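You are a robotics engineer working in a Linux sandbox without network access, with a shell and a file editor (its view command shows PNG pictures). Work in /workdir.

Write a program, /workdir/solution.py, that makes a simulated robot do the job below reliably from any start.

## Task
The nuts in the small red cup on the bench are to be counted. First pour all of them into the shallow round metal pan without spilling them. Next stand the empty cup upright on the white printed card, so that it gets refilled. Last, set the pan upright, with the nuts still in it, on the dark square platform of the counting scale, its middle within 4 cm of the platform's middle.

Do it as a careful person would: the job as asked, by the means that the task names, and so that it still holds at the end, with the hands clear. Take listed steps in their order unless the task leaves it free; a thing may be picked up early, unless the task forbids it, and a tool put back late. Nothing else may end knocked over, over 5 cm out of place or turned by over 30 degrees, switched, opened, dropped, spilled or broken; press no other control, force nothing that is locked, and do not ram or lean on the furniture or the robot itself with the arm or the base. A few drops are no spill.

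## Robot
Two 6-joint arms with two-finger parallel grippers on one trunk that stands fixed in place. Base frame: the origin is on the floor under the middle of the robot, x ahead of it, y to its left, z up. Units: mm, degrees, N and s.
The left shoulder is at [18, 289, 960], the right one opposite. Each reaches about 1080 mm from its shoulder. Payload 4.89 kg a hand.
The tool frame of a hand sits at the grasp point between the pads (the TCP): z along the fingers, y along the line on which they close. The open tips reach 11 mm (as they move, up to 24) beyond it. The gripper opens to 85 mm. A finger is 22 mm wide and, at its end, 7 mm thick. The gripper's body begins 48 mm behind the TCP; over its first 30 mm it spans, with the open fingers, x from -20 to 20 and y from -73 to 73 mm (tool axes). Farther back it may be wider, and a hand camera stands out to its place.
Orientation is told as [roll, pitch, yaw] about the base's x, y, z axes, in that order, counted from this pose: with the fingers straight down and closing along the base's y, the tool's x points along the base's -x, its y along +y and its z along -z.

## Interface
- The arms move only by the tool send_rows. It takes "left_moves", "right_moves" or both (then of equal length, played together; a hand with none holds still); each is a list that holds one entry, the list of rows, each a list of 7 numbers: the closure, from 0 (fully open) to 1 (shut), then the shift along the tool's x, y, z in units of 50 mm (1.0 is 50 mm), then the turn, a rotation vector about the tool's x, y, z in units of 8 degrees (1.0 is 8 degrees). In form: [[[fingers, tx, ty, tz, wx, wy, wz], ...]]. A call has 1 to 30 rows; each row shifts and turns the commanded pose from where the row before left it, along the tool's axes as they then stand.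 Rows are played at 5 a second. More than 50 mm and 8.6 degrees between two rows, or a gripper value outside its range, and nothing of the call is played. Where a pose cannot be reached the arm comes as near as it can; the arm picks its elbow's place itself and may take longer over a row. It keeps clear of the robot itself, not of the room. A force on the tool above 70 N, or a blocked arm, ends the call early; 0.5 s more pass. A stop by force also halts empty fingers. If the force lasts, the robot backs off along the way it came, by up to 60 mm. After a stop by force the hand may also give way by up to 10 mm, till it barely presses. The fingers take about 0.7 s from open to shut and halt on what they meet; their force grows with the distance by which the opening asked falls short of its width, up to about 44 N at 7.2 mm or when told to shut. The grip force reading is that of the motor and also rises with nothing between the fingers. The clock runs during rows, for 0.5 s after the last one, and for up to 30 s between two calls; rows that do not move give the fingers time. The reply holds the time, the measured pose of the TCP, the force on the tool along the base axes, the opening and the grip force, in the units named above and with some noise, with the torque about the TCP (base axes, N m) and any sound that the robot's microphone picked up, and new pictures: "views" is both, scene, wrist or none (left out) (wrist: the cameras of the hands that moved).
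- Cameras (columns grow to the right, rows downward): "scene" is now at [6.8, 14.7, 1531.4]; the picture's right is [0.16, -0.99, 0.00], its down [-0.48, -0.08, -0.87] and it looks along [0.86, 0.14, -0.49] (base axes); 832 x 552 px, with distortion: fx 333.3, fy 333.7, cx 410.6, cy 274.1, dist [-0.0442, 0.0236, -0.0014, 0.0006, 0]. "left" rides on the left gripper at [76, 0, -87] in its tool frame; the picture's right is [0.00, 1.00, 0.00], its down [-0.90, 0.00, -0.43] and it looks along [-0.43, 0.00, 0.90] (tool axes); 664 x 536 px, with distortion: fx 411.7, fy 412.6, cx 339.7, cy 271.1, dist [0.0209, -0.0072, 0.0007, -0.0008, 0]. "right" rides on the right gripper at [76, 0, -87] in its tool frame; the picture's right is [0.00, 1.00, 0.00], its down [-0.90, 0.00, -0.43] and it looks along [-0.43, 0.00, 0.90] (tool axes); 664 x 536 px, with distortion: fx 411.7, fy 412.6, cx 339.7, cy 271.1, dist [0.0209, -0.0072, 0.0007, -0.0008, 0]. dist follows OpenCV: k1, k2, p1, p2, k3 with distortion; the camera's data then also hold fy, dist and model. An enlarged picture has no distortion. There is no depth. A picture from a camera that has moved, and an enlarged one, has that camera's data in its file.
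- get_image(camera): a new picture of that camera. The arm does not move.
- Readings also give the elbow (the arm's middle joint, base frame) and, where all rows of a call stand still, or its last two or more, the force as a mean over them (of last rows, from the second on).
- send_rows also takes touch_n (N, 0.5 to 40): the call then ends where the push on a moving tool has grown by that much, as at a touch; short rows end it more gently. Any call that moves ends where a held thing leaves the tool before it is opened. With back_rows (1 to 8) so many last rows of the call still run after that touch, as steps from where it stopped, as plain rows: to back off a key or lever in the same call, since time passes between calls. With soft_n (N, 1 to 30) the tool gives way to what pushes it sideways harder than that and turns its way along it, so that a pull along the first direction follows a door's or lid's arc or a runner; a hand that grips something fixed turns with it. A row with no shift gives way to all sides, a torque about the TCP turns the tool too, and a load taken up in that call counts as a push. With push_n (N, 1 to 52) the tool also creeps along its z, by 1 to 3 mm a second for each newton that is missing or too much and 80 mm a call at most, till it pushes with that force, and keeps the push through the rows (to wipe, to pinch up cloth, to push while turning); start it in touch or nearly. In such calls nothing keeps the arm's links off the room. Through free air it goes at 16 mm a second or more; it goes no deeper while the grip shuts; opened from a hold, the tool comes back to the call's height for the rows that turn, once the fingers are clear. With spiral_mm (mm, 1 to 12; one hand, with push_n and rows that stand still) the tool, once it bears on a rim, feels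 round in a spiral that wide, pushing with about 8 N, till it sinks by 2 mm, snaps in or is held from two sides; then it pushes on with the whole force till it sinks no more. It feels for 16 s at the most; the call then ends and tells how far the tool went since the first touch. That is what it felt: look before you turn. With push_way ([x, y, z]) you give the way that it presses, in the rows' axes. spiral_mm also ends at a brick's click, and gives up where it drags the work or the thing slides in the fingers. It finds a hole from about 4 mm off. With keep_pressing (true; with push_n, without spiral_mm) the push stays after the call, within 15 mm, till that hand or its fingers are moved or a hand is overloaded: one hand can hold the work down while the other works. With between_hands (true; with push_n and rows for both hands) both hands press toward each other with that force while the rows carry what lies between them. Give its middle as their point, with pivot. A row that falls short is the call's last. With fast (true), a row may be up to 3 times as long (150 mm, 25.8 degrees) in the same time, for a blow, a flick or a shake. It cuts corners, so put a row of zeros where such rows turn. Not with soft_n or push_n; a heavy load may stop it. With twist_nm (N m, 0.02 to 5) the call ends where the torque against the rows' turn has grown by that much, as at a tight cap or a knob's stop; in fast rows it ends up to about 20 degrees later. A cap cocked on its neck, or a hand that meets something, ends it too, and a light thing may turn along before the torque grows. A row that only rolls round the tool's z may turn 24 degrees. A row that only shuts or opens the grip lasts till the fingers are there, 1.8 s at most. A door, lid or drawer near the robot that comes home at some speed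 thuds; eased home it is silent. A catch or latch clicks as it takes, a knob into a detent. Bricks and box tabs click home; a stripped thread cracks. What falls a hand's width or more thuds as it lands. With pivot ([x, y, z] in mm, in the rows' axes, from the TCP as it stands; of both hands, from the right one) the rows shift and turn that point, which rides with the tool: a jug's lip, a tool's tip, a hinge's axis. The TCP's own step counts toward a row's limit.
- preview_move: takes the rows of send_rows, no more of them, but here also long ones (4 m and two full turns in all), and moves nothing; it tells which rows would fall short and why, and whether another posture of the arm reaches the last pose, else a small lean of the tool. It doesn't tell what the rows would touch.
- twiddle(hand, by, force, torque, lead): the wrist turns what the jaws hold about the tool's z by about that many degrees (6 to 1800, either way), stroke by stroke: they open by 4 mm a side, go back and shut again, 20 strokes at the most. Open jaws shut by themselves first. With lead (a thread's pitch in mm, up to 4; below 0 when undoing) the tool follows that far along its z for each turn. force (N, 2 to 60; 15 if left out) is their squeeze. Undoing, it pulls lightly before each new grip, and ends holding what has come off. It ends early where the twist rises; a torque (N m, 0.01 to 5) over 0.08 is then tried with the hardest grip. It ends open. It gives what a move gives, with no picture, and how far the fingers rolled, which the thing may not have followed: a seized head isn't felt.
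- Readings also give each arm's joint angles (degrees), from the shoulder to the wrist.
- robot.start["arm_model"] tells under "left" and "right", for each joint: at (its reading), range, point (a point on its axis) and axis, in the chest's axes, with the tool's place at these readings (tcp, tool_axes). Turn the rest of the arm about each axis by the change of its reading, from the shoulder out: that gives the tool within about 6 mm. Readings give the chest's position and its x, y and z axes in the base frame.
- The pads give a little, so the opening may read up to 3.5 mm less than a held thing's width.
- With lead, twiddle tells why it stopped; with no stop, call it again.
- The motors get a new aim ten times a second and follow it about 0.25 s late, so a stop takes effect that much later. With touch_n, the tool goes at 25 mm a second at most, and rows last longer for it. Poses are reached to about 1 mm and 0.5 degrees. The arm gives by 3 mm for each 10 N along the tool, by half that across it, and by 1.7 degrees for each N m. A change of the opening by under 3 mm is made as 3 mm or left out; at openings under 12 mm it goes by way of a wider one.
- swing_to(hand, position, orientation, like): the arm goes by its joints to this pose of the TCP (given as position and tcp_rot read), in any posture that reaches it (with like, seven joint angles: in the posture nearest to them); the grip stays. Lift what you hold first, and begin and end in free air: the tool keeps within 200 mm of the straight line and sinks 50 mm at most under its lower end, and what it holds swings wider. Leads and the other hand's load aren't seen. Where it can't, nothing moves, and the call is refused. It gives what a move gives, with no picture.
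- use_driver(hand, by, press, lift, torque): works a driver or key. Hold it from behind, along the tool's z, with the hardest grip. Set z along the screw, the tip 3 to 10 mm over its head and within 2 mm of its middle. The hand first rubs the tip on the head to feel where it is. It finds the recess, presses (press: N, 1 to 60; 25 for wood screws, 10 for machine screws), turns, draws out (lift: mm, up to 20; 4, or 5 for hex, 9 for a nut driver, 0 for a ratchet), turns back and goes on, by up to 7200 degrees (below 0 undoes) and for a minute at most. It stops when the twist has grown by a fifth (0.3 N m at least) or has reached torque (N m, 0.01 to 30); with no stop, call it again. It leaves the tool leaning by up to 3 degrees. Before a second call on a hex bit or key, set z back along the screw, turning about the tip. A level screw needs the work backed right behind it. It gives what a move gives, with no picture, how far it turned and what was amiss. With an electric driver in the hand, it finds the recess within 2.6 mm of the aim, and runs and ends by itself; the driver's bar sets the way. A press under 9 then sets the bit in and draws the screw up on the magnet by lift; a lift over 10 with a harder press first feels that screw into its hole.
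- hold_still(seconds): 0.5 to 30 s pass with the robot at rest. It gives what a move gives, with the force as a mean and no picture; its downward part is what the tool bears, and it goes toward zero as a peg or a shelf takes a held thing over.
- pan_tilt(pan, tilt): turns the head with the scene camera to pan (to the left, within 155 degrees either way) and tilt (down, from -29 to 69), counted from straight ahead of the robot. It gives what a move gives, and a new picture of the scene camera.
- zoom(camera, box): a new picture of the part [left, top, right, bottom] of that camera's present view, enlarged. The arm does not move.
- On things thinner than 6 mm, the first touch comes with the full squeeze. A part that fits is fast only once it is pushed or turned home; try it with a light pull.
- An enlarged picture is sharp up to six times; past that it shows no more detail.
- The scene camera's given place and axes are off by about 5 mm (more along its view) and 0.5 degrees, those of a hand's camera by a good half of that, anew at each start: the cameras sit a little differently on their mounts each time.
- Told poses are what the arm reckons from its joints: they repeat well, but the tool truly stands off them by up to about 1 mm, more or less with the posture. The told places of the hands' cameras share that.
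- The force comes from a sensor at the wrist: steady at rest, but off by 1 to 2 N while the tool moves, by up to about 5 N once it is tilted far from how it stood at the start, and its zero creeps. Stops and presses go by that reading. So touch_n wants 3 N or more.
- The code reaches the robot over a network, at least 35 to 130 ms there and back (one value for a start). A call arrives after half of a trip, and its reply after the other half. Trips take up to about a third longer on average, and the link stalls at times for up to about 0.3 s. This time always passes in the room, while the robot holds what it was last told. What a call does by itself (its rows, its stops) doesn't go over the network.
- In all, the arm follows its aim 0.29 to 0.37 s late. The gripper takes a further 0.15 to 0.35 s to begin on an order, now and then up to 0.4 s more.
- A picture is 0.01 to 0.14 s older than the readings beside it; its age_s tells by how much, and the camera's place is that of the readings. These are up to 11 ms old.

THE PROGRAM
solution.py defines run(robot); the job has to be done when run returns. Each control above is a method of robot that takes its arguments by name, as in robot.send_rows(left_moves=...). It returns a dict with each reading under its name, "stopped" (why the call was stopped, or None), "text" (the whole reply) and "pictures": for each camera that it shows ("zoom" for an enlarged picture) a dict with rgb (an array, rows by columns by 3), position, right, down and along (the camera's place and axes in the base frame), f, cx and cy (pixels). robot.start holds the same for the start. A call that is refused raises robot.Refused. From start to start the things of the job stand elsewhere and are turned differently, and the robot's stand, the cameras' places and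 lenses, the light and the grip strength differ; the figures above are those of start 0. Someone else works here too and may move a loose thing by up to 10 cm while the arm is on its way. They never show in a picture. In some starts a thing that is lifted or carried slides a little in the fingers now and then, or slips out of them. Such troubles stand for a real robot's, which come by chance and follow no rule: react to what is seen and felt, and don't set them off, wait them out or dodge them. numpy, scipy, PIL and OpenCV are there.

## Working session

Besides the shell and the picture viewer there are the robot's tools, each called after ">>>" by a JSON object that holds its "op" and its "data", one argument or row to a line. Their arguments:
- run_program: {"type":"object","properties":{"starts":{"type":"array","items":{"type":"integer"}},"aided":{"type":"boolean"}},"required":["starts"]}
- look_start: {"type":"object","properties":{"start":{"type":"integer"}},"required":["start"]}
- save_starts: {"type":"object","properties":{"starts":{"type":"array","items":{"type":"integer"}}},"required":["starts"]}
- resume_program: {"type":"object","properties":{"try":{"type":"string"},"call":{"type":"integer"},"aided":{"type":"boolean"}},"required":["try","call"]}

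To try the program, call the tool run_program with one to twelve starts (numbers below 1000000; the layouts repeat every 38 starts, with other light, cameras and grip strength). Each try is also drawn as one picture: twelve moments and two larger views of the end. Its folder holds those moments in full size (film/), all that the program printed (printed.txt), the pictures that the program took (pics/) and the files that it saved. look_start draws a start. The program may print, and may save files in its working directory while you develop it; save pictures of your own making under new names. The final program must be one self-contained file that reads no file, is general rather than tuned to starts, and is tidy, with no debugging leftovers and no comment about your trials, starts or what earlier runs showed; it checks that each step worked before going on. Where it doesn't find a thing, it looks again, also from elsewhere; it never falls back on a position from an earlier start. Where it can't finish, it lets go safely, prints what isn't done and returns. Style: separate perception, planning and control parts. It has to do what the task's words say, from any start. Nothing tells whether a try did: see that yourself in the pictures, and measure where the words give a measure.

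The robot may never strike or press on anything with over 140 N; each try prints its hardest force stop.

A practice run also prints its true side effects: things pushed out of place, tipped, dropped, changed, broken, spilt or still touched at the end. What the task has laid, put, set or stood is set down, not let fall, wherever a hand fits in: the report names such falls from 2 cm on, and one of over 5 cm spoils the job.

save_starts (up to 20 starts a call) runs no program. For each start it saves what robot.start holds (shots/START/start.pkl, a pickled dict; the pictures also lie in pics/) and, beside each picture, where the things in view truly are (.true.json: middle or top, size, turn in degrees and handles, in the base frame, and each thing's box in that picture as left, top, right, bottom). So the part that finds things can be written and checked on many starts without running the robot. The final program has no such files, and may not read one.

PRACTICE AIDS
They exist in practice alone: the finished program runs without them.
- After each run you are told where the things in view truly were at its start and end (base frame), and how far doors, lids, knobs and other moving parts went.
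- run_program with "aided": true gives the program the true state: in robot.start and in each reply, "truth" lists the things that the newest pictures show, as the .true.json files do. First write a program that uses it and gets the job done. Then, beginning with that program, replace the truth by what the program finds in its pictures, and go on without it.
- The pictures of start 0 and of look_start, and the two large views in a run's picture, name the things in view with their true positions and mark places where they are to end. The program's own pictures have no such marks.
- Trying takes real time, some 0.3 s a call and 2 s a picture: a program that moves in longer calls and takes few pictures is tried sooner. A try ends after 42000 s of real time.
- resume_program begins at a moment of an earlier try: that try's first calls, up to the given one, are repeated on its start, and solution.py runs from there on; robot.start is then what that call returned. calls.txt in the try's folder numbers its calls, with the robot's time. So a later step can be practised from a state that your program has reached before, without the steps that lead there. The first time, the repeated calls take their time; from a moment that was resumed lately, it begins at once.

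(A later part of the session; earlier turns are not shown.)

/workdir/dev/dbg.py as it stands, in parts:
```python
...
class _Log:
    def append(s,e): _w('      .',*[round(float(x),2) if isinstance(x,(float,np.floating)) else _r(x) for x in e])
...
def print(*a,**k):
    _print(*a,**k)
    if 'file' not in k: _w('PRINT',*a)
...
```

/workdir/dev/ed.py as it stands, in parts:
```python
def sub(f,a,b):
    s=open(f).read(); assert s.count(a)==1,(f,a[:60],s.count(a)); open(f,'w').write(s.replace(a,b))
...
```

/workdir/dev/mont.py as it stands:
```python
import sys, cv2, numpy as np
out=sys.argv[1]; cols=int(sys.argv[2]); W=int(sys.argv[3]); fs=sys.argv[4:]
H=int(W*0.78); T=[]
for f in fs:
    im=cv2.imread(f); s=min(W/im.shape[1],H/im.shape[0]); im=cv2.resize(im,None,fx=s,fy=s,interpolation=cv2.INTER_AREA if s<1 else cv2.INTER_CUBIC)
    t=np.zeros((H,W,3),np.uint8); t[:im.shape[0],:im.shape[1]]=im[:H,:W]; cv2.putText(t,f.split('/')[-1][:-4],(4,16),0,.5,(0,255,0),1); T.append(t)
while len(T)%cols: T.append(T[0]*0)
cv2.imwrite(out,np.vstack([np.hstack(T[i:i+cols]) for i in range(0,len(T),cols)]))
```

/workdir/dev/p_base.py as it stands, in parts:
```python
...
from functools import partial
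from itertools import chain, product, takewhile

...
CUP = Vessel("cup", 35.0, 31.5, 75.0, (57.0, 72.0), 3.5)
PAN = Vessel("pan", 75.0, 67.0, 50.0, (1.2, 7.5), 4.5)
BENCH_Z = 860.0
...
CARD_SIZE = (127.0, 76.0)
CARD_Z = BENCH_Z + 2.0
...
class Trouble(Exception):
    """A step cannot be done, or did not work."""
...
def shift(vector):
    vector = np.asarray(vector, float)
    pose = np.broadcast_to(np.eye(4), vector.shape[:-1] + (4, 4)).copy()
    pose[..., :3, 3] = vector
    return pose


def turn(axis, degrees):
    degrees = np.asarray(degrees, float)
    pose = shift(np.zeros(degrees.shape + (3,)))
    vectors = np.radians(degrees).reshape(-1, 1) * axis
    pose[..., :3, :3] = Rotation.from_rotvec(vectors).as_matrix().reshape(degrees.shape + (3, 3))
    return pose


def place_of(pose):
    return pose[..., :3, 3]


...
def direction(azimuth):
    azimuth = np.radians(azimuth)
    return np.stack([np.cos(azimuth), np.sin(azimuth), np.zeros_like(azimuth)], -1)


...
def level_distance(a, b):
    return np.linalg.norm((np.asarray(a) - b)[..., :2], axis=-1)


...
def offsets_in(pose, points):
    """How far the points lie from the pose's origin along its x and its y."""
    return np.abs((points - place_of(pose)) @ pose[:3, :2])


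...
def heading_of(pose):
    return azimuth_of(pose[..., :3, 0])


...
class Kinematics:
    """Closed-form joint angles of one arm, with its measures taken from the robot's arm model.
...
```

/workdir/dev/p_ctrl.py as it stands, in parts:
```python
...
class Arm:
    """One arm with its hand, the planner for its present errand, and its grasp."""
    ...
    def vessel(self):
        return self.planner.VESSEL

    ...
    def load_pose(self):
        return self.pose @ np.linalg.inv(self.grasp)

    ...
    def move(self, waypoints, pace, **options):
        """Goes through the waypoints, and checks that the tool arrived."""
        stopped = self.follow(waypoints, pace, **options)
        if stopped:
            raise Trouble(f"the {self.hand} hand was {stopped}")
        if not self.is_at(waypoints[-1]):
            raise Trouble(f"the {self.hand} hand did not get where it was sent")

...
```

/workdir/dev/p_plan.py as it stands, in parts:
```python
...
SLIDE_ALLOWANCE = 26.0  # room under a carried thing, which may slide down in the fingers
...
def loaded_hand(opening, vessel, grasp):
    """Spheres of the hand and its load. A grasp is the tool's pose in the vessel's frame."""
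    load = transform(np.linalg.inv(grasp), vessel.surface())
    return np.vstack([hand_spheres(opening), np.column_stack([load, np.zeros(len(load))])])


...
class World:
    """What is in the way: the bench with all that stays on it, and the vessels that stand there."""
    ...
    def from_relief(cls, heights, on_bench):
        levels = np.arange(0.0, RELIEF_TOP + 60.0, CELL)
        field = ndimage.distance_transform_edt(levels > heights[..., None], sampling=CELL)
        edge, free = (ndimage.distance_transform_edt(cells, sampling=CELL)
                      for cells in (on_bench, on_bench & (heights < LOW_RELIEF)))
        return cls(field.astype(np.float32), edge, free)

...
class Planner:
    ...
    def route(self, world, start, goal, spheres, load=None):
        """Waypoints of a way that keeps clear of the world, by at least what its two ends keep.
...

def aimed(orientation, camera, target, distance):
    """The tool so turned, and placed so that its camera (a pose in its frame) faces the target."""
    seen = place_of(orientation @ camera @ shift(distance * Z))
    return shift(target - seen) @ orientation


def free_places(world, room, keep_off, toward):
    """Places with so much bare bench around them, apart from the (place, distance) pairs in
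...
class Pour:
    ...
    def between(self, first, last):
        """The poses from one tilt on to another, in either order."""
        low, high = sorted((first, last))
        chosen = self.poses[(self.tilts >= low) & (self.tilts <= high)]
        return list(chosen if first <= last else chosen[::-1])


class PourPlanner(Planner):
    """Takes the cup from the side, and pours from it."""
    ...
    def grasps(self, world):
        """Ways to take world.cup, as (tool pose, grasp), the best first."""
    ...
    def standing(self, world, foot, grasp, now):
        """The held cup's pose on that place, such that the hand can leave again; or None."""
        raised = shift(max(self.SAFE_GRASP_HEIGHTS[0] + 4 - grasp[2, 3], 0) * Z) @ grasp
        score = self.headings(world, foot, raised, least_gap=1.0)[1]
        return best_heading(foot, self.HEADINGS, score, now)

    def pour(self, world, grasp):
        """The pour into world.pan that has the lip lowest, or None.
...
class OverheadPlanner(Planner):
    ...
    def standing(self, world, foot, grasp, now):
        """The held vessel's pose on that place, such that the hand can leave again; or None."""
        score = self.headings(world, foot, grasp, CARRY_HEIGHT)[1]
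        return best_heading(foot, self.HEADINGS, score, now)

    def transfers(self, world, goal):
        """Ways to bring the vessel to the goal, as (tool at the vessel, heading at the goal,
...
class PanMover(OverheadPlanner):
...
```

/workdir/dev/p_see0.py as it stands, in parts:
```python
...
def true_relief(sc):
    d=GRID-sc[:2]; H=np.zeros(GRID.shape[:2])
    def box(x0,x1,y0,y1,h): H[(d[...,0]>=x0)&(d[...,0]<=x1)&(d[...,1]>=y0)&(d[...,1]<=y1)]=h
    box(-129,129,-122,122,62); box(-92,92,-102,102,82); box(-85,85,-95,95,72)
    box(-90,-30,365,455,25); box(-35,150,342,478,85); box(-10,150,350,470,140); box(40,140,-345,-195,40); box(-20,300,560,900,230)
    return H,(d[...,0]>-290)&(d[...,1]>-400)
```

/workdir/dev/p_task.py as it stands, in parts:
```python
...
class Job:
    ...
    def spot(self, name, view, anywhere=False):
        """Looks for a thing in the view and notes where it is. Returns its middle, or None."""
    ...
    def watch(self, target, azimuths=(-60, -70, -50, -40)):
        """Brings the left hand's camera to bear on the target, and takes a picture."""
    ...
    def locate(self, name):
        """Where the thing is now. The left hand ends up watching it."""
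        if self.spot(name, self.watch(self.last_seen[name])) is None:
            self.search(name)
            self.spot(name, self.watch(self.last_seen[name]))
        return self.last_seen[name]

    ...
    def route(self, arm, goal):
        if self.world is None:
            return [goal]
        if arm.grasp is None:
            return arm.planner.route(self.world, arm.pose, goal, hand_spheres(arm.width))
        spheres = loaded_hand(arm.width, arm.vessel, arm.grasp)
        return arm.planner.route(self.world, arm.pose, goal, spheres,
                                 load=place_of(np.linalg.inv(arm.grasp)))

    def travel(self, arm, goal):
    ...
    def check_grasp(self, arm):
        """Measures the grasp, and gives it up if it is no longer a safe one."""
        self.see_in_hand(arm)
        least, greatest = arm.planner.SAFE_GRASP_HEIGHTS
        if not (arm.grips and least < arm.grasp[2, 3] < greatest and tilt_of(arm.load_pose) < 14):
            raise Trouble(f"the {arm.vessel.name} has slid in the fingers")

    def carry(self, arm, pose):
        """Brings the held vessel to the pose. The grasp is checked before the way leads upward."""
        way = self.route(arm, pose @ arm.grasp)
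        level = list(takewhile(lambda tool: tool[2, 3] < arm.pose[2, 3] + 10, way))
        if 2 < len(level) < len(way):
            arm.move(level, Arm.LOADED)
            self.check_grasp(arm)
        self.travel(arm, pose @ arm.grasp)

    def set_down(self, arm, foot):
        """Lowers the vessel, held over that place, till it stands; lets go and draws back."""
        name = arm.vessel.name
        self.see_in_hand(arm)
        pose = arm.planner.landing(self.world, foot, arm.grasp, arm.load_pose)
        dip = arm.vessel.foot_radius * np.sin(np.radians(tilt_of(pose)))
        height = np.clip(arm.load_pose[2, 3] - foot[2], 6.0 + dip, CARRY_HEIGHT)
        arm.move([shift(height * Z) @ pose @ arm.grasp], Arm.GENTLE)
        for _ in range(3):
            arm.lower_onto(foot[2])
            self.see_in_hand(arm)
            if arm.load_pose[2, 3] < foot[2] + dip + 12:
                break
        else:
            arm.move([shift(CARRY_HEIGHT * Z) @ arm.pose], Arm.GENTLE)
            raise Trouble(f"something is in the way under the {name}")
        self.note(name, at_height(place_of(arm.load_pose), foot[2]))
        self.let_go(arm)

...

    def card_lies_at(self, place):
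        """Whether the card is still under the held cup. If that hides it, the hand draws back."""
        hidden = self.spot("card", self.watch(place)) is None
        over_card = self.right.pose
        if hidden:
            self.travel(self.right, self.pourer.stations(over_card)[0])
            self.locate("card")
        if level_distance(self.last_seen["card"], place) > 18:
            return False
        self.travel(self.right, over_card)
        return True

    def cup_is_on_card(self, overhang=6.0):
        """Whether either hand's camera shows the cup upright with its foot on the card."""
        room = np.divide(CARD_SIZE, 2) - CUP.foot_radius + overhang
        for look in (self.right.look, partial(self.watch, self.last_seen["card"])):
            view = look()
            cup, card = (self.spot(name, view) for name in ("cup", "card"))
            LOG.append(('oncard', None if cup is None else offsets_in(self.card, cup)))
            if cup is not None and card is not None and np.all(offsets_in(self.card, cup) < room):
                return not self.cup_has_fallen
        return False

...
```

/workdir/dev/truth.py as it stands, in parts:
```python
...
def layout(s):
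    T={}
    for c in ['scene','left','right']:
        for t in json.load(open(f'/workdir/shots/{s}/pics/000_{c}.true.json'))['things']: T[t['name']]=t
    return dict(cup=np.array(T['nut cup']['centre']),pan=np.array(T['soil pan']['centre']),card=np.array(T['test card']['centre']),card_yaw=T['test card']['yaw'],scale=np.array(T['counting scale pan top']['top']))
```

View /tmp/m.png

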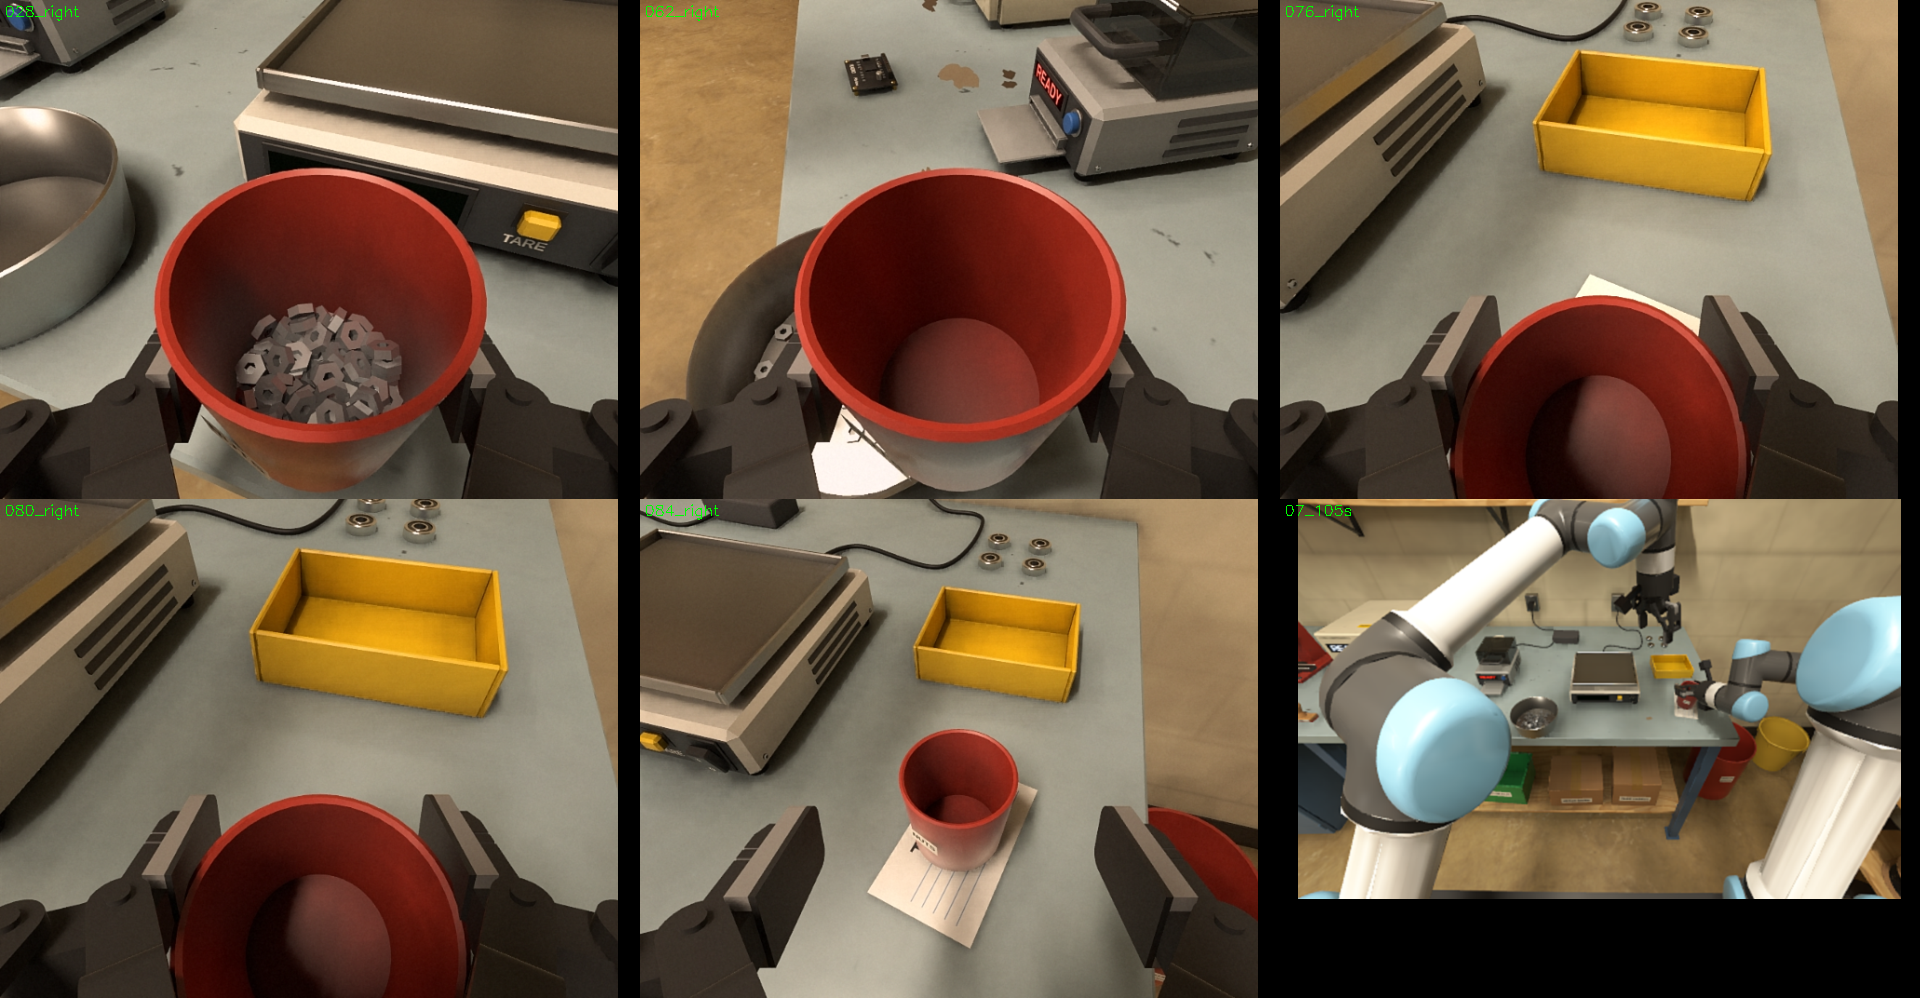

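View /workdir/runs/023_start227/film.png

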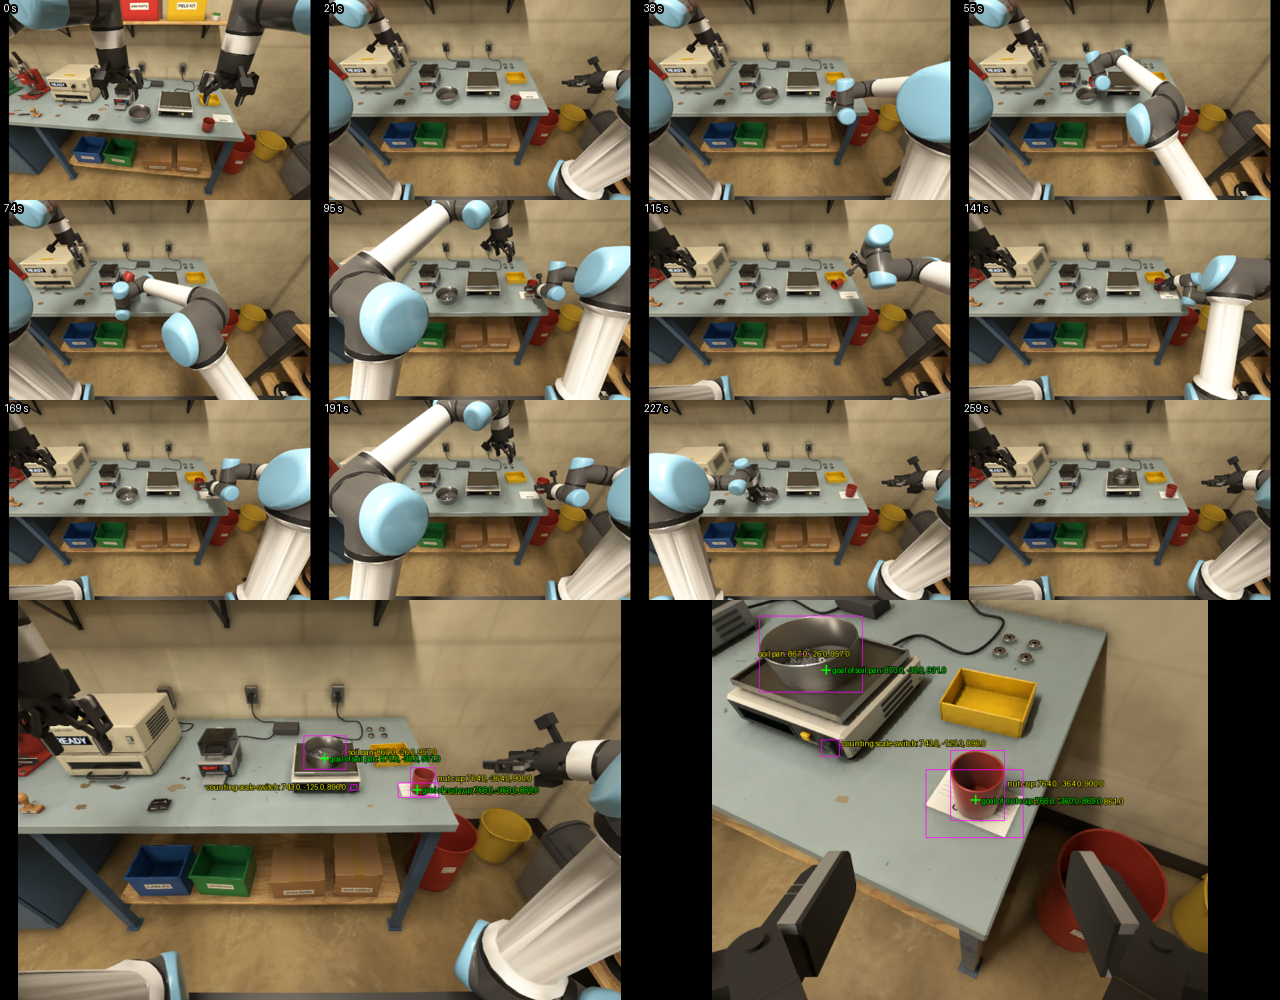

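```bash
cd /workdir && cp solution.py dev/final_v2.py && cat dev/ed.py && cat dev/build.sh && cat dev/dbg.py && cat dev/st.py && grep -n "LOG" dev/p_*.py && grep -l "left the tool" runs/*/printed.txt; for r in runs/023_start2*; do echo $r $(wc -l < $r/calls.txt); done
```

```text
def sub(f,a,b):
    s=open(f).read(); assert s.count(a)==1,(f,a[:60],s.count(a)); open(f,'w').write(s.replace(a,b))
def between(f,a,b,new):
    s=open(f).read(); i=s.index(a); j=s.index(b,i); open(f,'w').write(s[:i]+new+s[j:])
#!/bin/bash
cd /workdir/dev
if [ "$1" = final ]; then cat p_base.py p_see.py p_plan.py p_ctrl.py p_task.py | grep -v 'LOG.append' > ../solution.py
else cat p_base.py p_see.py p_plan.py p_ctrl.py p_task.py dbg.py $1 > ../solution.py; fi
python3 -m py_compile ../solution.py


# ---- development only ----
import pickle, sys, time, traceback
_f=open('log.txt','w')
def _w(*a): print(*a,file=_f,flush=True)
_S={'truth':{},'n':0,'pic':0,'job':None}
def _r(v): return np.round(v,1).tolist() if isinstance(v,(np.ndarray,float,np.floating)) else v
class _Log:
    def append(s,e): _w('      .',*[round(float(x),2) if isinstance(x,(float,np.floating)) else _r(x) for x in e])
LOG=_Log()
_N={'cup':'nut cup','pan':'soil pan','card':'test card','platform':'counting scale pan top'}
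def _true(name):
    t=_S['truth'].get(_N[name]); return None if t is None else np.array(t.get('centre',t.get('top')))
_call=Link.call
def _dcall(self,control,**kw):
    rep=_call(self,control,**kw); _S['n']+=1
    for t in rep.get('truth') or []:
        old=_S['truth'].get(t['name']); _S['truth'][t['name']]=t
        if old and t['name'] in _N.values() and 'centre' in t:
            d=np.array(t['centre'])-old['centre']; j=_S['job']
            held=any(a.closure==1 and _N[a.vessel.name]==t['name'] for a in(j.left,j.right))
            if np.linalg.norm(d)>2.5 and not held: _w('!! MOVED',t['name'],old['centre'],'->',t['centre'],'tilt',t['tilt'])
    st=' < '.join(f.name for f in traceback.extract_stack()[::-1] if f.name in vars(Job) and f.name not in('run','persist'))
    h='left' if ('left_moves' in kw or kw.get('camera')=='left') else 'right'
    extra=''
    if control=='send_rows':
        extra=f"{h} n={len(kw[h+'_moves'][0])} p={rep[h+'_position']} w={rep[h+'_width']} F={rep[h+'_ft_force']} {(rep['stopped'] or '')[:110]}"
        j=_S['job']; arm=getattr(j,h); nm=arm.vessel.name
        if arm.closure==1 and _true(nm) is not None: extra+=f" inhand={np.round(transform(np.linalg.inv(arm.pose),_true(nm)[None])[0]).tolist()} tilt={_S['truth'][_N[nm]]['tilt']}"
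    for c,p in (rep.get('pictures') or {}).items():
        if control in('get_image','zoom'):
            extra+=c; j=_S['job']
            pickle.dump(dict(pic={k:v for k,v in p.items() if k!='rgb'},cam=c,truth=dict(_S['truth']),where=st,tool={a.hand:a.pose for a in(j.left,j.right)},grasp={a.hand:a.grasp for a in(j.left,j.right)},seen=dict(j.last_seen)),open(f"v{_S['n']:03d}.pkl",'wb'))
            cv2.imwrite(f"v{_S['n']:03d}.jpg",p['rgb'][...,::-1],[cv2.IMWRITE_JPEG_QUALITY,97,cv2.IMWRITE_JPEG_SAMPLING_FACTOR,cv2.IMWRITE_JPEG_SAMPLING_FACTOR_444])
    snd=[l for l in rep['text'].split('\n') if 'sound' in l.lower() or 'heard' in l.lower()]
    _w(f"{_S['n']} t={rep.get('t')} {control} [{st}] {extra}",*snd)
    return rep
Link.call=_dcall
_spot=Job.spot
def _dspot(self,name,view,anywhere=False):
    r=_spot(self,name,view,anywhere); t=_true(name)
    _w('   spot',name,None if r is None else _r(r),'' if r is None or t is None else f'err {_r((r-t)[:2])}'); return r
Job.spot=_dspot
_sih=Job.see_in_hand
def _dsih(self,arm):
    r=_sih(self,arm); nm=arm.vessel.name; t=_true(nm); c=transform(arm.load_pose,np.array([[0,0,arm.vessel.height/2]]))[0]
    _w('   inhand',_r(place_of(arm.grasp)),'tilt',_r(tilt_of(arm.load_pose)),'' if t is None else f"err {_r(c-t)} true tilt {_S['truth'][_N[nm]]['tilt']}"); return r
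Job.see_in_hand=_dsih
_rel=bench_relief
def bench_relief(views,known,platform):
    r=_rel(views,known,platform); pickle.dump(dict(known=known,platform=platform,out=r,pos=[v.position for v in views]),open('relief.pkl','wb')); return r
_print=print
def print(*a,**k):
    _print(*a,**k)
    if 'file' not in k: _w('PRINT',*a)
def run(robot):
    for t in robot.start.get('truth') or []: _S['truth'][t['name']]=t
    j=_S['job']=Job(robot); j.run()
import sys,re,glob,os
for d in sys.argv[1:]:
    L=open(d+'/log.txt').read().split('\n')
    calls=[l for l in L if re.match(r'\d+ t=',l)]; t=[re.match(r'\d+ t=(\S+)',l)[1] for l in calls]; t=[x for x in t if x!='None']
    print('==',os.path.basename(d.rstrip('/')),len(calls),'calls',t[-1],'s')
    n=0; prev=None
    for l in L:
        m=re.match(r'(\d+) t=\S+ (\w+) \[(\w*)',l)
        if m: n=m[1]
        h=re.search(r'(left|right) n=.*inhand=\[([^\]]*)\]',l)
        if h:
            v=[float(x) for x in h[2].split(',')]
            if prev and prev[0]==h[1] and 3.5<sum((a-b)**2 for a,b in zip(v,prev[1]))**.5<150: print('  ',n,'slide',h[1],m[3],[round(a-b) for a,b in zip(v,prev[1])])
            prev=(h[1],v)
        elif m and m[2]=='send_rows': prev=None
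        if l.startswith('PRINT') and 'Done:' not in l or 'MOVED' in l: print('  ',n,l[:170].replace('.0',''))
        elif m and ('sound' in l.lower() or 'heard' in l.lower()): print('  ',n,m[3],'SOUND',l[-70:])
        elif 'spot' in l and 'None' in l: print('  ',n,l.strip())
        elif 'oncard' in l and 0: print('  ',n,l.strip())
dev/p_see.py:130:    LOG.append((sure, best))
dev/p_see.py:133:        LOG.append(('local', score))
dev/p_see.py:170:    LOG.append(('still', score[level_distance(top.points, foot) < 4.0].max(), score.max()))
dev/p_see.py:308:    LOG.append(('cup', best, share))
dev/p_see.py:311:        LOG.append(('lying', lying_share))
dev/p_see.py:330:    LOG.append(('opposite', max([f[1] for f in fits if angle_between(azimuth_of(f[0][:3, 2]), azimuth_of(pose[:3, 2])) > 30], default=0)))
dev/p_see.py:361:    LOG.append(('held', share))
dev/p_see.py:380:    LOG.append(('floor', leans[best], score[best]))
dev/p_see.py:409:    LOG.append(('nuts', int(ndimage.binary_opening(specks, np.ones((3, 3))).sum())))
dev/p_see.py:421:    LOG.append(('speckled', int(speckled.sum())))
dev/p_see.py:450:    LOG.append(('heldpan', score.max(), leaders[0].round(1).tolist()))
dev/p_task.py:505:            LOG.append(('oncard', None if cup is None else offsets_in(self.card, cup)))
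runs/008_start1/printed.txt
runs/014_start74/printed.txt
runs/017_start19/printed.txt
runs/023_start227/printed.txt
runs/023_start220 91
runs/023_start221 91
runs/023_start222 93
runs/023_start223 110
runs/023_start224 90
runs/023_start225 97
runs/023_start226 110
runs/023_start227 139
runs/023_start228 131
runs/023_start229 93
runs/023_start230 96
runs/023_start231 92
```

```bash
cd /workdir && R=runs/023_start227 && sed -n 50,72p $R/calls.txt | tr '\n' ';'; echo; ls $R/pics/*.png | xargs -n1 basename | sed -n 30,44p | tr '\n' ' '; echo; for r in 008_start1 014_start74 017_start19; do echo == $r; grep -n "left the tool" runs/$r/log.txt | cut -c1-260 | head -2; done; ls dev; cmp solution.py dev/final_v2.py && echo same
```

```text
50 74.4 s get_image;51 81.3 s send_rows;52 81.4 s get_image;53 81.8 s get_image;54 89.5 s send_rows;55 91.1 s send_rows;56 94.6 s send_rows;57 94.7 s get_image;58 98.5 s send_rows;59 100.4 s send_rows;60 101.9 s send_rows;61 102.0 s get_image;62 106.9 s send_rows;63 108.9 s send_rows;64 112.4 s swing_to;65 115.0 s swing_to;66 117.4 s send_rows;67 117.5 s get_image;68 122.2 s send_rows;69 124.6 s send_rows;70 126.2 s send_rows;71 126.3 s get_image;72 132.6 s send_rows;
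063_right.png 064_left.png 070_left.png 075_left.png 083_right.png 088_right.png 091_right.png 094_right.png 103_left.png 106_left.png 107_right.png 108_left.png 113_right.png 115_right.png 117_right.png 
== 008_start1
846:438 t=620.1 send_rows [travel < carry_pan < set_pan_on_scale] left n=19 p=[786.0, 65.6, 1012.9] w=0.0 F=[1.0, -0.1, 0.9] stopped in row 16 (left hand): the held thing left the tool; the commanded pose is now the measured one inhand=[-6.0, -34.0, 54.0] tilt
847:PRINT Trying to set the pan on the scale: the left hand was stopped in row 16 (left hand): the held thing left the tool; the commanded pose is now the measured one.
== 014_start74
52:26 t=45.2 send_rows [travel < carry < transfer < bring_within_reach < take_cup < pour_nuts] left n=6 p=[623.3, 277.2, 933.5] w=0.0 F=[0.0, 0.5, 0.1] stopped in row 6 (left hand): the held thing left the tool; the commanded pose is now the measured one inhan
53:PRINT Trying to pour the nuts into the pan: the left hand was stopped in row 6 (left hand): the held thing left the tool; the commanded pose is now the measured one.
== 017_start19
129:54 t=78.8 send_rows [travel < carry < stand_cup_on_card] right n=30 p=[716.3, -186.7, 930.7] w=5.5 F=[-0.4, -2.6, 1.1] stopped in row 21 (right hand): the held thing left the tool; the commanded pose is now the measured one inhand=[19.0, -11.0, 55.0] tilt=
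130:PRINT Trying to stand the cup on the card: the right hand was stopped in row 21 (right hand): the held thing left the tool; the commanded pose is now the measured one.
build.sh
cc.py
cc2.py
dbg.py
e1.py
e2.py
e3.py
e4.py
e5.py
e6.py
e7.py
e8.py
ed.py
fake.py
fake2.py
fake3.py
fake4.py
feas.py
feas2.py
feas3.py
final_v1.py
final_v2.py
layout.png
layout.py
lg.py
lib.py
ly.py
m.png
mk.sh
mont.py
off.py
p_base.py
p_ctrl.py
p_plan.py
p_see.py
p_see0.py
p_task.py
pans.py
rt.py
sheet0.png
sheet1.png
sheet2.png
sheet3.png
sheet4.png
st.py
summ.py
t12.py
t2.py
tb.py
tc.py
tn.py
tp.py
tp2.py
truth.py
ts.py
tsee.py
same
```

```bash
cd /workdir && python dev/st.py $(ls -d runs/0{08,09,10,11,12,13,14,15,16,17,22}_start* 2>/dev/null | while read d; do [ -f $d/log.txt ] && echo $d; done) 2>/dev/null | grep -E "slide|^==" | awk '/^==/{h=$2;next}{print h,$0}' | cut -c1-110 | head -90
```

```text
008_start1    300 slide right travel [6, 0, -7]
008_start1    438 slide left travel [-10, 32, 25]
008_start1    460 slide left travel [30, 131, 31]
008_start1    482 slide left travel [33, 131, 28]
008_start1    504 slide left travel [33, 131, 28]
008_start1    526 slide left travel [31, 126, 32]
009_start0    22 slide left lift [1, -1, 22]
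009_start0    91 slide right tip_cup [3, 0, -3]
010_start15    22 slide right lift [-12, 0, 4]
010_start5    50 slide right tip_cup [-1, -4, 1]
010_start6    97 slide left lift [-1, 3, 11]
010_start9    27 slide right travel [-20, 0, 4]
011_start16    22 slide right lift [-22, 0, 6]
011_start16    30 slide right tip_cup [-1, 0, 5]
011_start16    36 slide right tip_cup [4, 0, 2]
011_start19    52 slide right travel [4, 1, -4]
011_start20    20 slide left lift [-1, -2, 3]
011_start20    22 slide left travel [1, 1, 4]
011_start20    90 slide left lift [-1, 0, 18]
011_start21    64 slide right travel [10, 0, -9]
011_start22    50 slide right travel [-23, 0, 4]
011_start22    102 slide left travel [0, 0, 4]
011_start23    74 slide left travel [2, -1, 5]
012_start22    48 slide right tip_cup [4, 0, 1]
012_start36    21 slide left lift [0, 1, 25]
012_start36    85 slide right tip_cup [4, -1, 0]
013_start27    77 slide left travel [2, 1, 26]
013_start29    75 slide left lift [0, 0, 19]
013_start29    77 slide left carry [0, 0, 18]
013_start32    52 slide right travel [4, 0, -4]
013_start32    75 slide left travel [1, -1, 4]
013_start35    79 slide left travel [-1, 0, 5]
014_start38    81 slide right set_down [4, 0, -4]
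014_start50    71 slide right tip_cup [1, 3, -2]
014_start56    69 slide right tip_cup [5, 1, -1]
014_start56    72 slide right travel [3, 0, -6]
014_start58    71 slide right tip_cup [3, 2, -5]
014_start58    74 slide right travel [5, 0, -4]
014_start58    98 slide left travel [-2, 0, 3]
014_start59    23 slide right lift [-10, 0, 4]
014_start74    26 slide left travel [-28, -26, 43]
014_start74    68 slide right tip_cup [3, 0, -2]
014_start74    76 slide right tip_cup [5, -1, -2]
014_start74    79 slide right travel [3, 0, -2]
015_start103    77 slide left travel [0, 0, 4]
015_start81    23 slide right lift [-13, 0, 2]
015_start81    54 slide right travel [4, 0, -5]
015_start89    54 slide right travel [3, 0, -3]
016_start19    58 slide right tip_cup [4, 0, -3]
016_start19    118 slide left travel [1, 1, 5]
017_start19    51 slide right tip_cup [3, -1, -2]
017_start19    54 slide right travel [12, -10, 50]
022_start212    79 slide left travel [1, 0, 5]
022_start218    54 slide right travel [-25, 1, -4]
022_start219    23 slide right lift [-16, 1, 6]
022_start219    70 slide right tip_cup [6, 0, -3]
022_start219    79 slide right set_down [4, 1, -4]
```

```bash
cd /workdir && R=runs/023_start227 && for n in 063_right 083_right; do cat $R/pics/$n.json | cut -c1-160; echo; done; python dev/mont.py /tmp/m.png 3 560 $R/pics/063_right.png $R/pics/064_left.png $R/pics/070_left.png $R/pics/075_left.png $R/film/05_95s.png $R/film/06_115s.png; sed -n 40,58p $R/calls.txt | tr '\n' ';'
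```

```text
{"position": [754.4, 119.1, 1087.2], "right": [0.8941, -0.448, 0.0073], "down": [-0.3489, -0.7065, -0.6158], "along": [0.281, 0.548, -0.7879], "f": 411.7, "cx":

{"position": [729.4, -193.0, 986.9], "right": [0.7098, 0.5756, 0.4061], "down": [0.0764, -0.636, 0.7679], "along": [0.7002, -0.514, -0.4954], "f": 411.7, "cx": 

40 61.9 s send_rows;41 63.0 s hold_still;42 63.1 s get_image;43 65.5 s send_rows;44 66.6 s hold_still;45 66.8 s get_image;46 69.2 s send_rows;47 70.3 s hold_still;48 70.5 s get_image;49 74.3 s send_rows;50 74.4 s get_image;51 81.3 s send_rows;52 81.4 s get_image;53 81.8 s get_image;54 89.5 s send_rows;55 91.1 s send_rows;56 94.6 s send_rows;57 94.7 s get_image;58 98.5 s send_rows;
```

View /tmp/m.png

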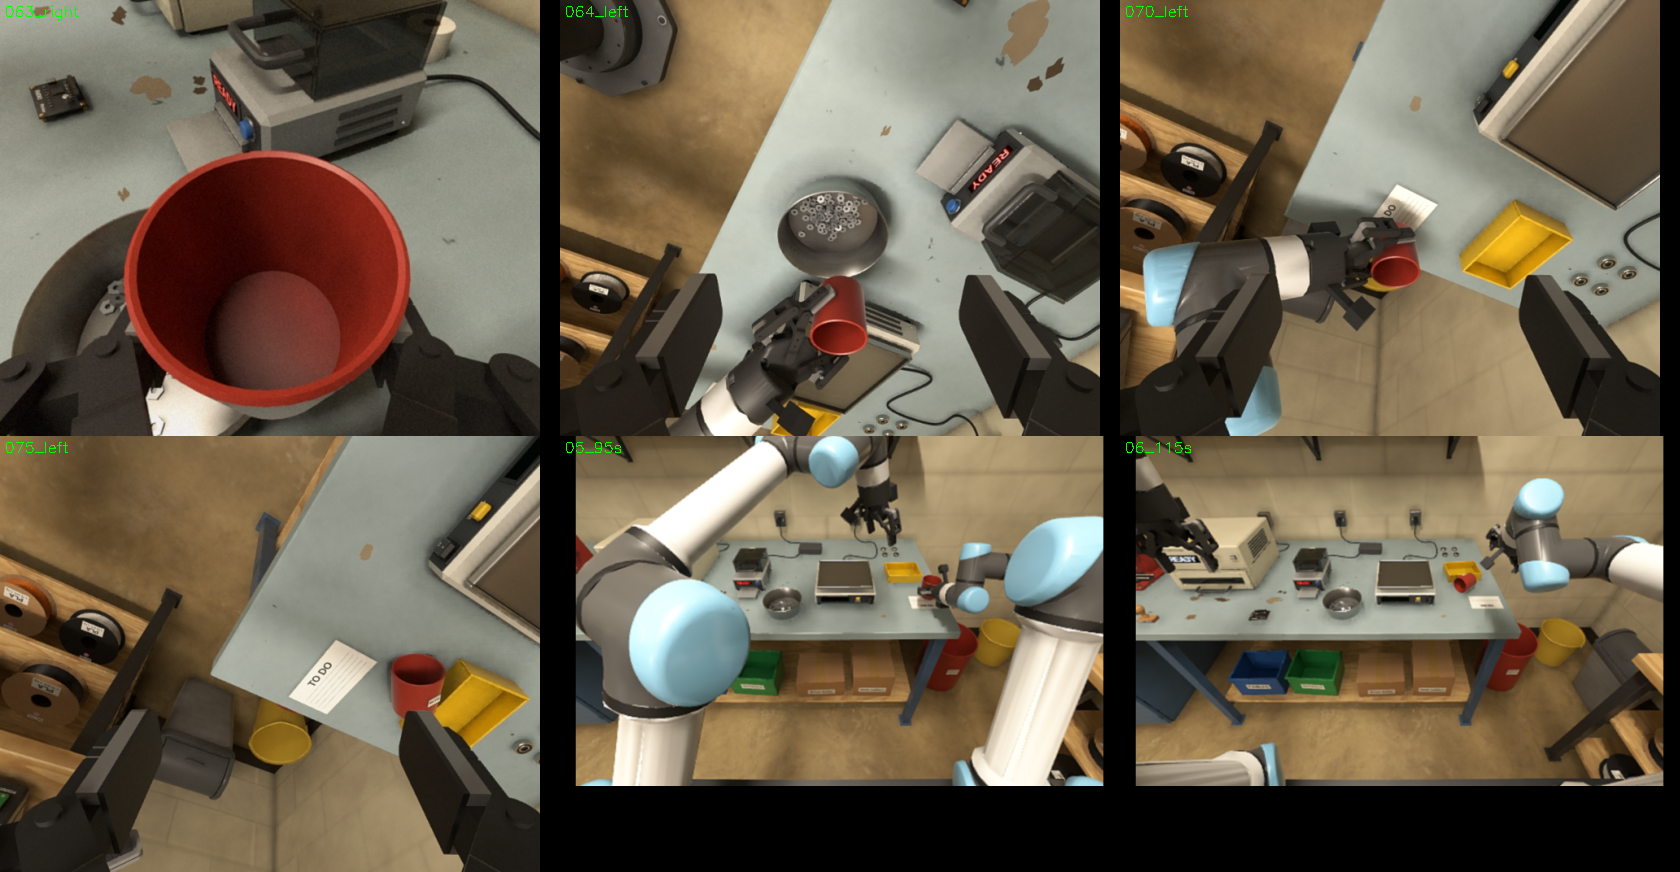

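```bash
cd /workdir/dev && cat > e9.py <<'EOF'
from ed import *
sub('p_plan.py','''def aimed(orientation, camera, target, distance):''','''def first_leg(way, vessel, grasp, card):
    """The way of a loaded hand up to the first place where its grasp should be checked.

    That is before the way leads upward, and every few centimetres over the card, which a vessel
    that has slid down onto it would drag along.
    """
    feet = place_of(np.array(way) @ np.linalg.inv(grasp))
    beside_card = np.maximum(offsets_in(card, feet) - np.divide(CARD_SIZE, 2), 0)
    over_card = np.linalg.norm(beside_card, axis=1) < vessel.foot_radius + 10
    raised = feet[:, 2] > feet[0, 2] + 10
    stops = over_card | (raised & ~raised[:3].any())
    count = max(stops.argmax(), 3)
    to_go = np.linalg.norm(feet[count - 1:] - feet[-1], axis=1).max(initial=0)
    return way[:count] if stops.any() and to_go > 15 else way


def aimed(orientation, camera, target, distance):''')
sub('p_task.py','''        spheres = loaded_hand(arm.width, arm.vessel, arm.grasp)
        return arm.planner.route(self.world, arm.pose, goal, spheres,
                                 load=place_of(np.linalg.inv(arm.grasp)))
''','''        sunk = max(BENCH_Z + SLIDE_ALLOWANCE - arm.load_pose[2, 3], 0.0)
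        return arm.planner.route(self.world, shift(sunk * Z) @ arm.pose, goal,
                                 loaded_hand(arm.width, arm.vessel, arm.grasp),
                                 load=place_of(np.linalg.inv(arm.grasp)))
''')
between('p_task.py','    def carry(self, arm, pose):','    def set_down(self','''    def carry(self, arm, pose):
        """Brings the held vessel to the pose in legs, and checks the grasp between them."""
        for _ in range(15):
            way = self.route(arm, pose @ arm.grasp)
            leg = first_leg(way, arm.vessel, arm.grasp, self.card)
            arm.move(leg, Arm.LOADED)
            if len(leg) == len(way):
                return
            self.check_grasp(arm)
        raise Trouble(f"the {arm.vessel.name} does not get to its place")

''')
between('p_task.py','    def card_lies_at(self, place):','    def cup_is_on_card(self','''    def card_lies_at(self, place):
        """Whether the card is still under the held cup. If that hides it, the hand draws back."""
        arm = self.right
        over_card = arm.load_pose
        hidden = self.spot("card", self.watch(place)) is None
        self.check_grasp(arm)
        if hidden:
            back = place - 110.0 * direction(heading_of(over_card))
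            aside = free_places(self.world, CUP.rim_radius, [(place, 100.0)], back)[0]
            self.carry(arm, shift(aside - place) @ over_card)
            self.locate("card")
        if level_distance(self.last_seen["card"], place) > 18:
            return False
        if hidden:
            self.carry(arm, over_card)
        return True

''')
sub('p_base.py','from itertools import chain, product, takewhile','from itertools import chain, product')
EOF
python e9.py && cat fake3.py | head -50; cat fake4.py | head -40; cat rt.py | head -40
```

```text
# dev only: after the pour, lay the cup on its side somewhere on the way to the card
_rng=np.random.default_rng()
_pn=Job.pour_nuts
def _lay(self):
    _pn(self); arm=self.right
    for _ in range(200):
        u=_rng.uniform(0.25,1); here=u*self.last_seen['card']+(1-u)*self.last_seen['pan']+_rng.uniform(0,60)*direction(_rng.uniform(0,360))
        foot=free_places(self.world,58,[(self.world.pan,150)],here)[0]
        h=_rng.uniform(0,360); lie=lying_pose(at_height(foot,LYING_Z),h)
        pose=self.pourer.standing(self.world,foot,arm.grasp,arm.load_pose)
        try: tool,grasp,up=self.righter.righting(self.world,lie,[foot])
        except Trouble: _w('FAKE no plan',_r(foot),round(h)); continue
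        if pose is not None: break
    _w('FAKE lay',_r(foot),round(h)); _print('FAKE lay',_r(foot),round(h))
    self.carry(arm,shift(CARRY_HEIGHT*Z)@pose); self.set_down(arm,foot); self.rest(arm); self.rest(self.left)
    put=up@grasp
    arm.swing(self.righter,self.RIGHT_ASIDE); arm.swing(self.righter,self.righter.drawn_in(self.righter.stations(put)[0]))
    put=self.approach(arm,put); arm.move([put],Arm.GENTLE); arm.set_opening(0.0)
    arm.grasp=grasp; self.world=self.world.placing(CUP,None)
    arm.move([shift(40*Z)@arm.pose,shift(40*Z)@tool],Arm.LOADED); arm.move([shift(3*Z)@tool],Arm.GENTLE)
    self.let_go(arm); self.note('cup',foot+25*direction(_rng.uniform(0,360))); self.rest(arm)
    _w('FAKE done')
Job.pour_nuts=_lay

def run(robot):
    now=dict(robot.start); first=pickle.load(open('/workdir/shots/19/start.pkl','rb'))
    robot.start=first
    j=_S['job']=Job(robot); j.link.readings.update(now)
    j.right.closure=0.0
    j.right.move([Job.RIGHT_REST],Arm.BRISK)
    def _p(): j.poured=True
    j.pour_nuts=_p; j.run()
import pickle,time,sys
for f in('p_base','p_see0','p_plan'): exec(open(f'/workdir/dev/{f}.py').read())
sys.path.insert(0,'/workdir/dev'); from truth import layout
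st=pickle.load(open('/workdir/shots/0/start.pkl','rb'))
KR,KL=Kinematics(st,'right',True),Kinematics(st,'left',False)
cp,pp=PourPlanner(KR),PanMover(KL)
tiles=[];T=[]
for s in [1,2,3,4,5,6,7,9,10,11,13,14,16,19,21,22,25,27,28,29,31,33,35,37]:
    L=layout(s); foot=lambda p,z=BENCH_Z:np.array([p[0],p[1],z])
    H,on=true_relief(L['scale'])
    w=replace(World.from_relief(H,on),cup=foot(L['cup']),pan=foot(L['pan']))
    tool,g=cp.grasps(w)[0]; w2=replace(w,cup=None); po=cp.pour(w2,g)
    end=shift(34*Z)@cp.standing(w2,foot(L['card'],CARD_Z),g,po.poses[0]@np.linalg.inv(g))@g
    im=np.uint8(np.dstack([np.where(on,200-H*0.7,60)]*3)); im=cv2.resize(im,None,fx=1.5,fy=1.5,interpolation=0)
    px=lambda p:(int((p[1]+640)/5*1.5),int((p[0]-440)/5*1.5))
    cv2.circle(im,px(w.pan),22,(0,0,0),1)
    sp=loaded_hand(66,CUP,g); t=time.time()
    for a,b in((shift(34*Z)@tool,po.poses[0]),(po.poses[0],end)):
        way=interpolate([a,*cp.route(w2,a,b,sp,load=place_of(np.linalg.inv(g)))],10,5)@np.linalg.inv(g)
        for p in place_of(way): cv2.circle(im,px(p),2,(0,140,0) if p[2]<860+52 else (0,0,255),-1)
    T.append(time.time()-t)
    w3=replace(w,cup=foot(L['card'])); pick,hd,pg=pp.transfers(w3,L['scale'])[0]
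    a,b=shift(34*Z)@pick,shift(L['scale']+34*Z)@turn(Z,hd)@pg
    way=interpolate([a,*pp.route(replace(w3,pan=None),a,b,loaded_hand(3,PAN,pg),load=place_of(np.linalg.inv(pg)))],10,5)@np.linalg.inv(pg)
    for p in place_of(way): cv2.circle(im,px(p),2,(140,140,0) if p[2]<860+52 else (255,0,255),-1)
    im=np.ascontiguousarray(im[:150,40:330][::-1,::-1]); cv2.putText(im,str(s),(3,14),0,0.5,(255,0,0),1); tiles.append(im)
cv2.imwrite('m.png',np.vstack([np.hstack(tiles[i:i+4]) for i in range(0,24,4)])); print(np.mean(T))
```

```bash
cd /workdir/dev && sed -i 's/stops.any() and to_go > 15/stops.any() and to_go > 10/' p_plan.py && cat > lg2.py <<'EOF'
import pickle,time,sys
for f in('p_base','p_see0','p_plan'): exec(open(f'/workdir/dev/{f}.py').read())
sys.path.insert(0,'/workdir/dev'); from truth import layout
st=pickle.load(open('/workdir/shots/0/start.pkl','rb'))
KR,KL=Kinematics(st,'right',True),Kinematics(st,'left',False)
cp,pp=PourPlanner(KR),PanMover(KL)
def legs(pl,w,a,b,sp,g,card):
    out=[]
    for _ in range(15):
        way=pl.route(w,a,b,sp,load=place_of(np.linalg.inv(g))); leg=first_leg(way,pl.VESSEL,g,card)
        out.append(round(float(np.linalg.norm(place_of(leg[-1])-place_of(a))))); a=leg[-1]
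        if len(leg)==len(way): return out
    return out+['FAIL']
for s in range(38):
  try:
    L=layout(s); foot=lambda p,z=BENCH_Z:np.array([p[0],p[1],z])
    H,on=true_relief(L['scale'])
    w=replace(World.from_relief(H,on),cup=foot(L['cup']),pan=foot(L['pan']))
    card=shift(foot(L['card'],CARD_Z))@turn(Z,s*37.)
    tool,g=cp.grasps(w)[0]; w2=replace(w,cup=None); po=cp.pour(w2,g)
    if po is None: print(s,'no pour'); continue
    over=shift(34*Z)@cp.standing(w2,foot(L['card'],CARD_Z),g,po.poses[0]@np.linalg.inv(g))
    sp=loaded_hand(66,CUP,g); place=place_of(card)
    back=place-110*direction(heading_of(over)); aside=free_places(w2,CUP.rim_radius,[(place,100.)],back)[0]
    bk=shift(aside-place)@over
    r=[legs(cp,w2,a,b,sp,g,card) for a,b in((shift(34*Z)@tool,po.poses[0]),(po.poses[0],over@g),(over@g,bk@g),(bk@g,over@g))]
    w3=replace(w,cup=foot(L['card'])); pick,hd,pg=pp.transfers(w3,L['scale'])[0]
    r.append(legs(pp,replace(w3,pan=None),shift(34*Z)@pick,shift(L['scale']+34*Z)@turn(Z,hd)@pg,loaded_hand(3,PAN,pg),pg,card))
    print(s,*r,'off',round(level_distance(aside,back)))
  except Exception as e: print(s,'EXC',repr(e))
EOF
python lg2.py
```

```text
0 no pour
1 [224, 130] [372, 43, 43, 43] [40, 40, 20] [40, 40, 20] [289] off 95
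2 [71, 104] [379, 42, 42, 21] [43, 43, 21] [43, 43, 21] [313] off 5
3 [103, 122] [393, 43, 43, 33] [40, 40, 20] [40, 40, 20] [306] off 104
4 [96, 124] [241, 42, 42] [41, 41, 20] [41, 41, 20] [286] off 88
5 [125, 110] [339, 41, 41, 41, 31] [40, 40, 30] [40, 40, 30] [320] off 4
6 [95] [370, 42, 42, 11] [43, 43, 22] [43, 43, 22] [42, 284] off 6
7 [40, 119] [436, 43, 43, 33] [41, 41, 20] [41, 41, 20] [316] off 133
8 no pour
9 [190, 110] [459, 43, 43] [43, 43, 22] [43, 43, 22] [297] off 77
10 [159] [302, 43, 43, 21] [40, 40, 20] [40, 40, 20] [277] off 112
11 [257, 114] [455, 42, 42] [41, 41, 31] [41, 41, 31] [85, 285] off 4
12 EXC IndexError('list index out of range')
13 [214, 133] [381, 43, 43, 32] [41, 41, 30] [41, 41, 30] [288] off 68
14 [126, 124] [457, 43, 43, 11] [42, 42, 21] [42, 42, 21] [63, 281] off 131
15 [127, 115] [396, 42, 42, 42] [41, 41, 31] [41, 41, 31] [85, 285] off 4
16 [212, 112] [454, 41, 41] [42, 42, 32] [42, 42, 32] [85, 284] off 10
17 no pour
18 no pour
19 [62, 108] [290, 36, 42, 42, 10] [42, 42, 31] [42, 42, 31] [302] off 5
20 no pour
21 [116] [393, 40, 40, 40] [42, 42, 21] [42, 42, 21] [64, 285] off 113
22 [145, 129] [445, 43, 43, 32] [43, 43, 21] [43, 43, 22] [289] off 4
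23 [88, 141] [448, 41, 41, 41] [43, 42, 32] [42, 42, 32] [286] off 7
24 [46, 142] [355, 41, 41, 10] [42, 42, 21] [42, 42, 21] [282] off 84
25 [346, 115] [612, 43, 43, 33] [41, 41, 31] [41, 41, 31] [148, 274] off 23
26 [59, 104] [391, 41, 41, 21] [44, 43, 22] [43, 43, 22] [43, 298] off 4
27 [41, 182] [424, 43, 43, 32] [42, 42, 21] [42, 42, 21] [224] off 6
28 [147, 134] [420, 44, 44, 22] [41, 41, 21] [41, 41, 21] [264] off 113
29 [257, 114] [477, 43, 43, 11] [40, 40, 30] [40, 40, 30] [86, 275] off 131
30 [114, 130] [426, 43, 43, 11] [42, 42, 21] [42, 42, 21] [269] off 8
31 [70, 105] [325, 43, 43, 11] [42, 42, 31] [42, 42, 31] [292] off 9
32 [99, 136] [393, 43, 43, 21] [43, 43, 22] [43, 43, 22] [282] off 65
33 [190, 113] [413, 42, 42, 42] [42, 42, 21] [42, 42, 21] [107, 288] off 7
34 [160, 106] [375, 44, 44, 11] [41, 41, 20] [41, 41, 21] [289] off 108
35 [122, 115] [508, 41, 41, 21] [40, 40, 30] [40, 40, 30] [42, 291] off 4
36 no pour
37 [309, 137] [447, 41, 41, 41] [42, 42, 21] [42, 42, 21] [289] off 9
```

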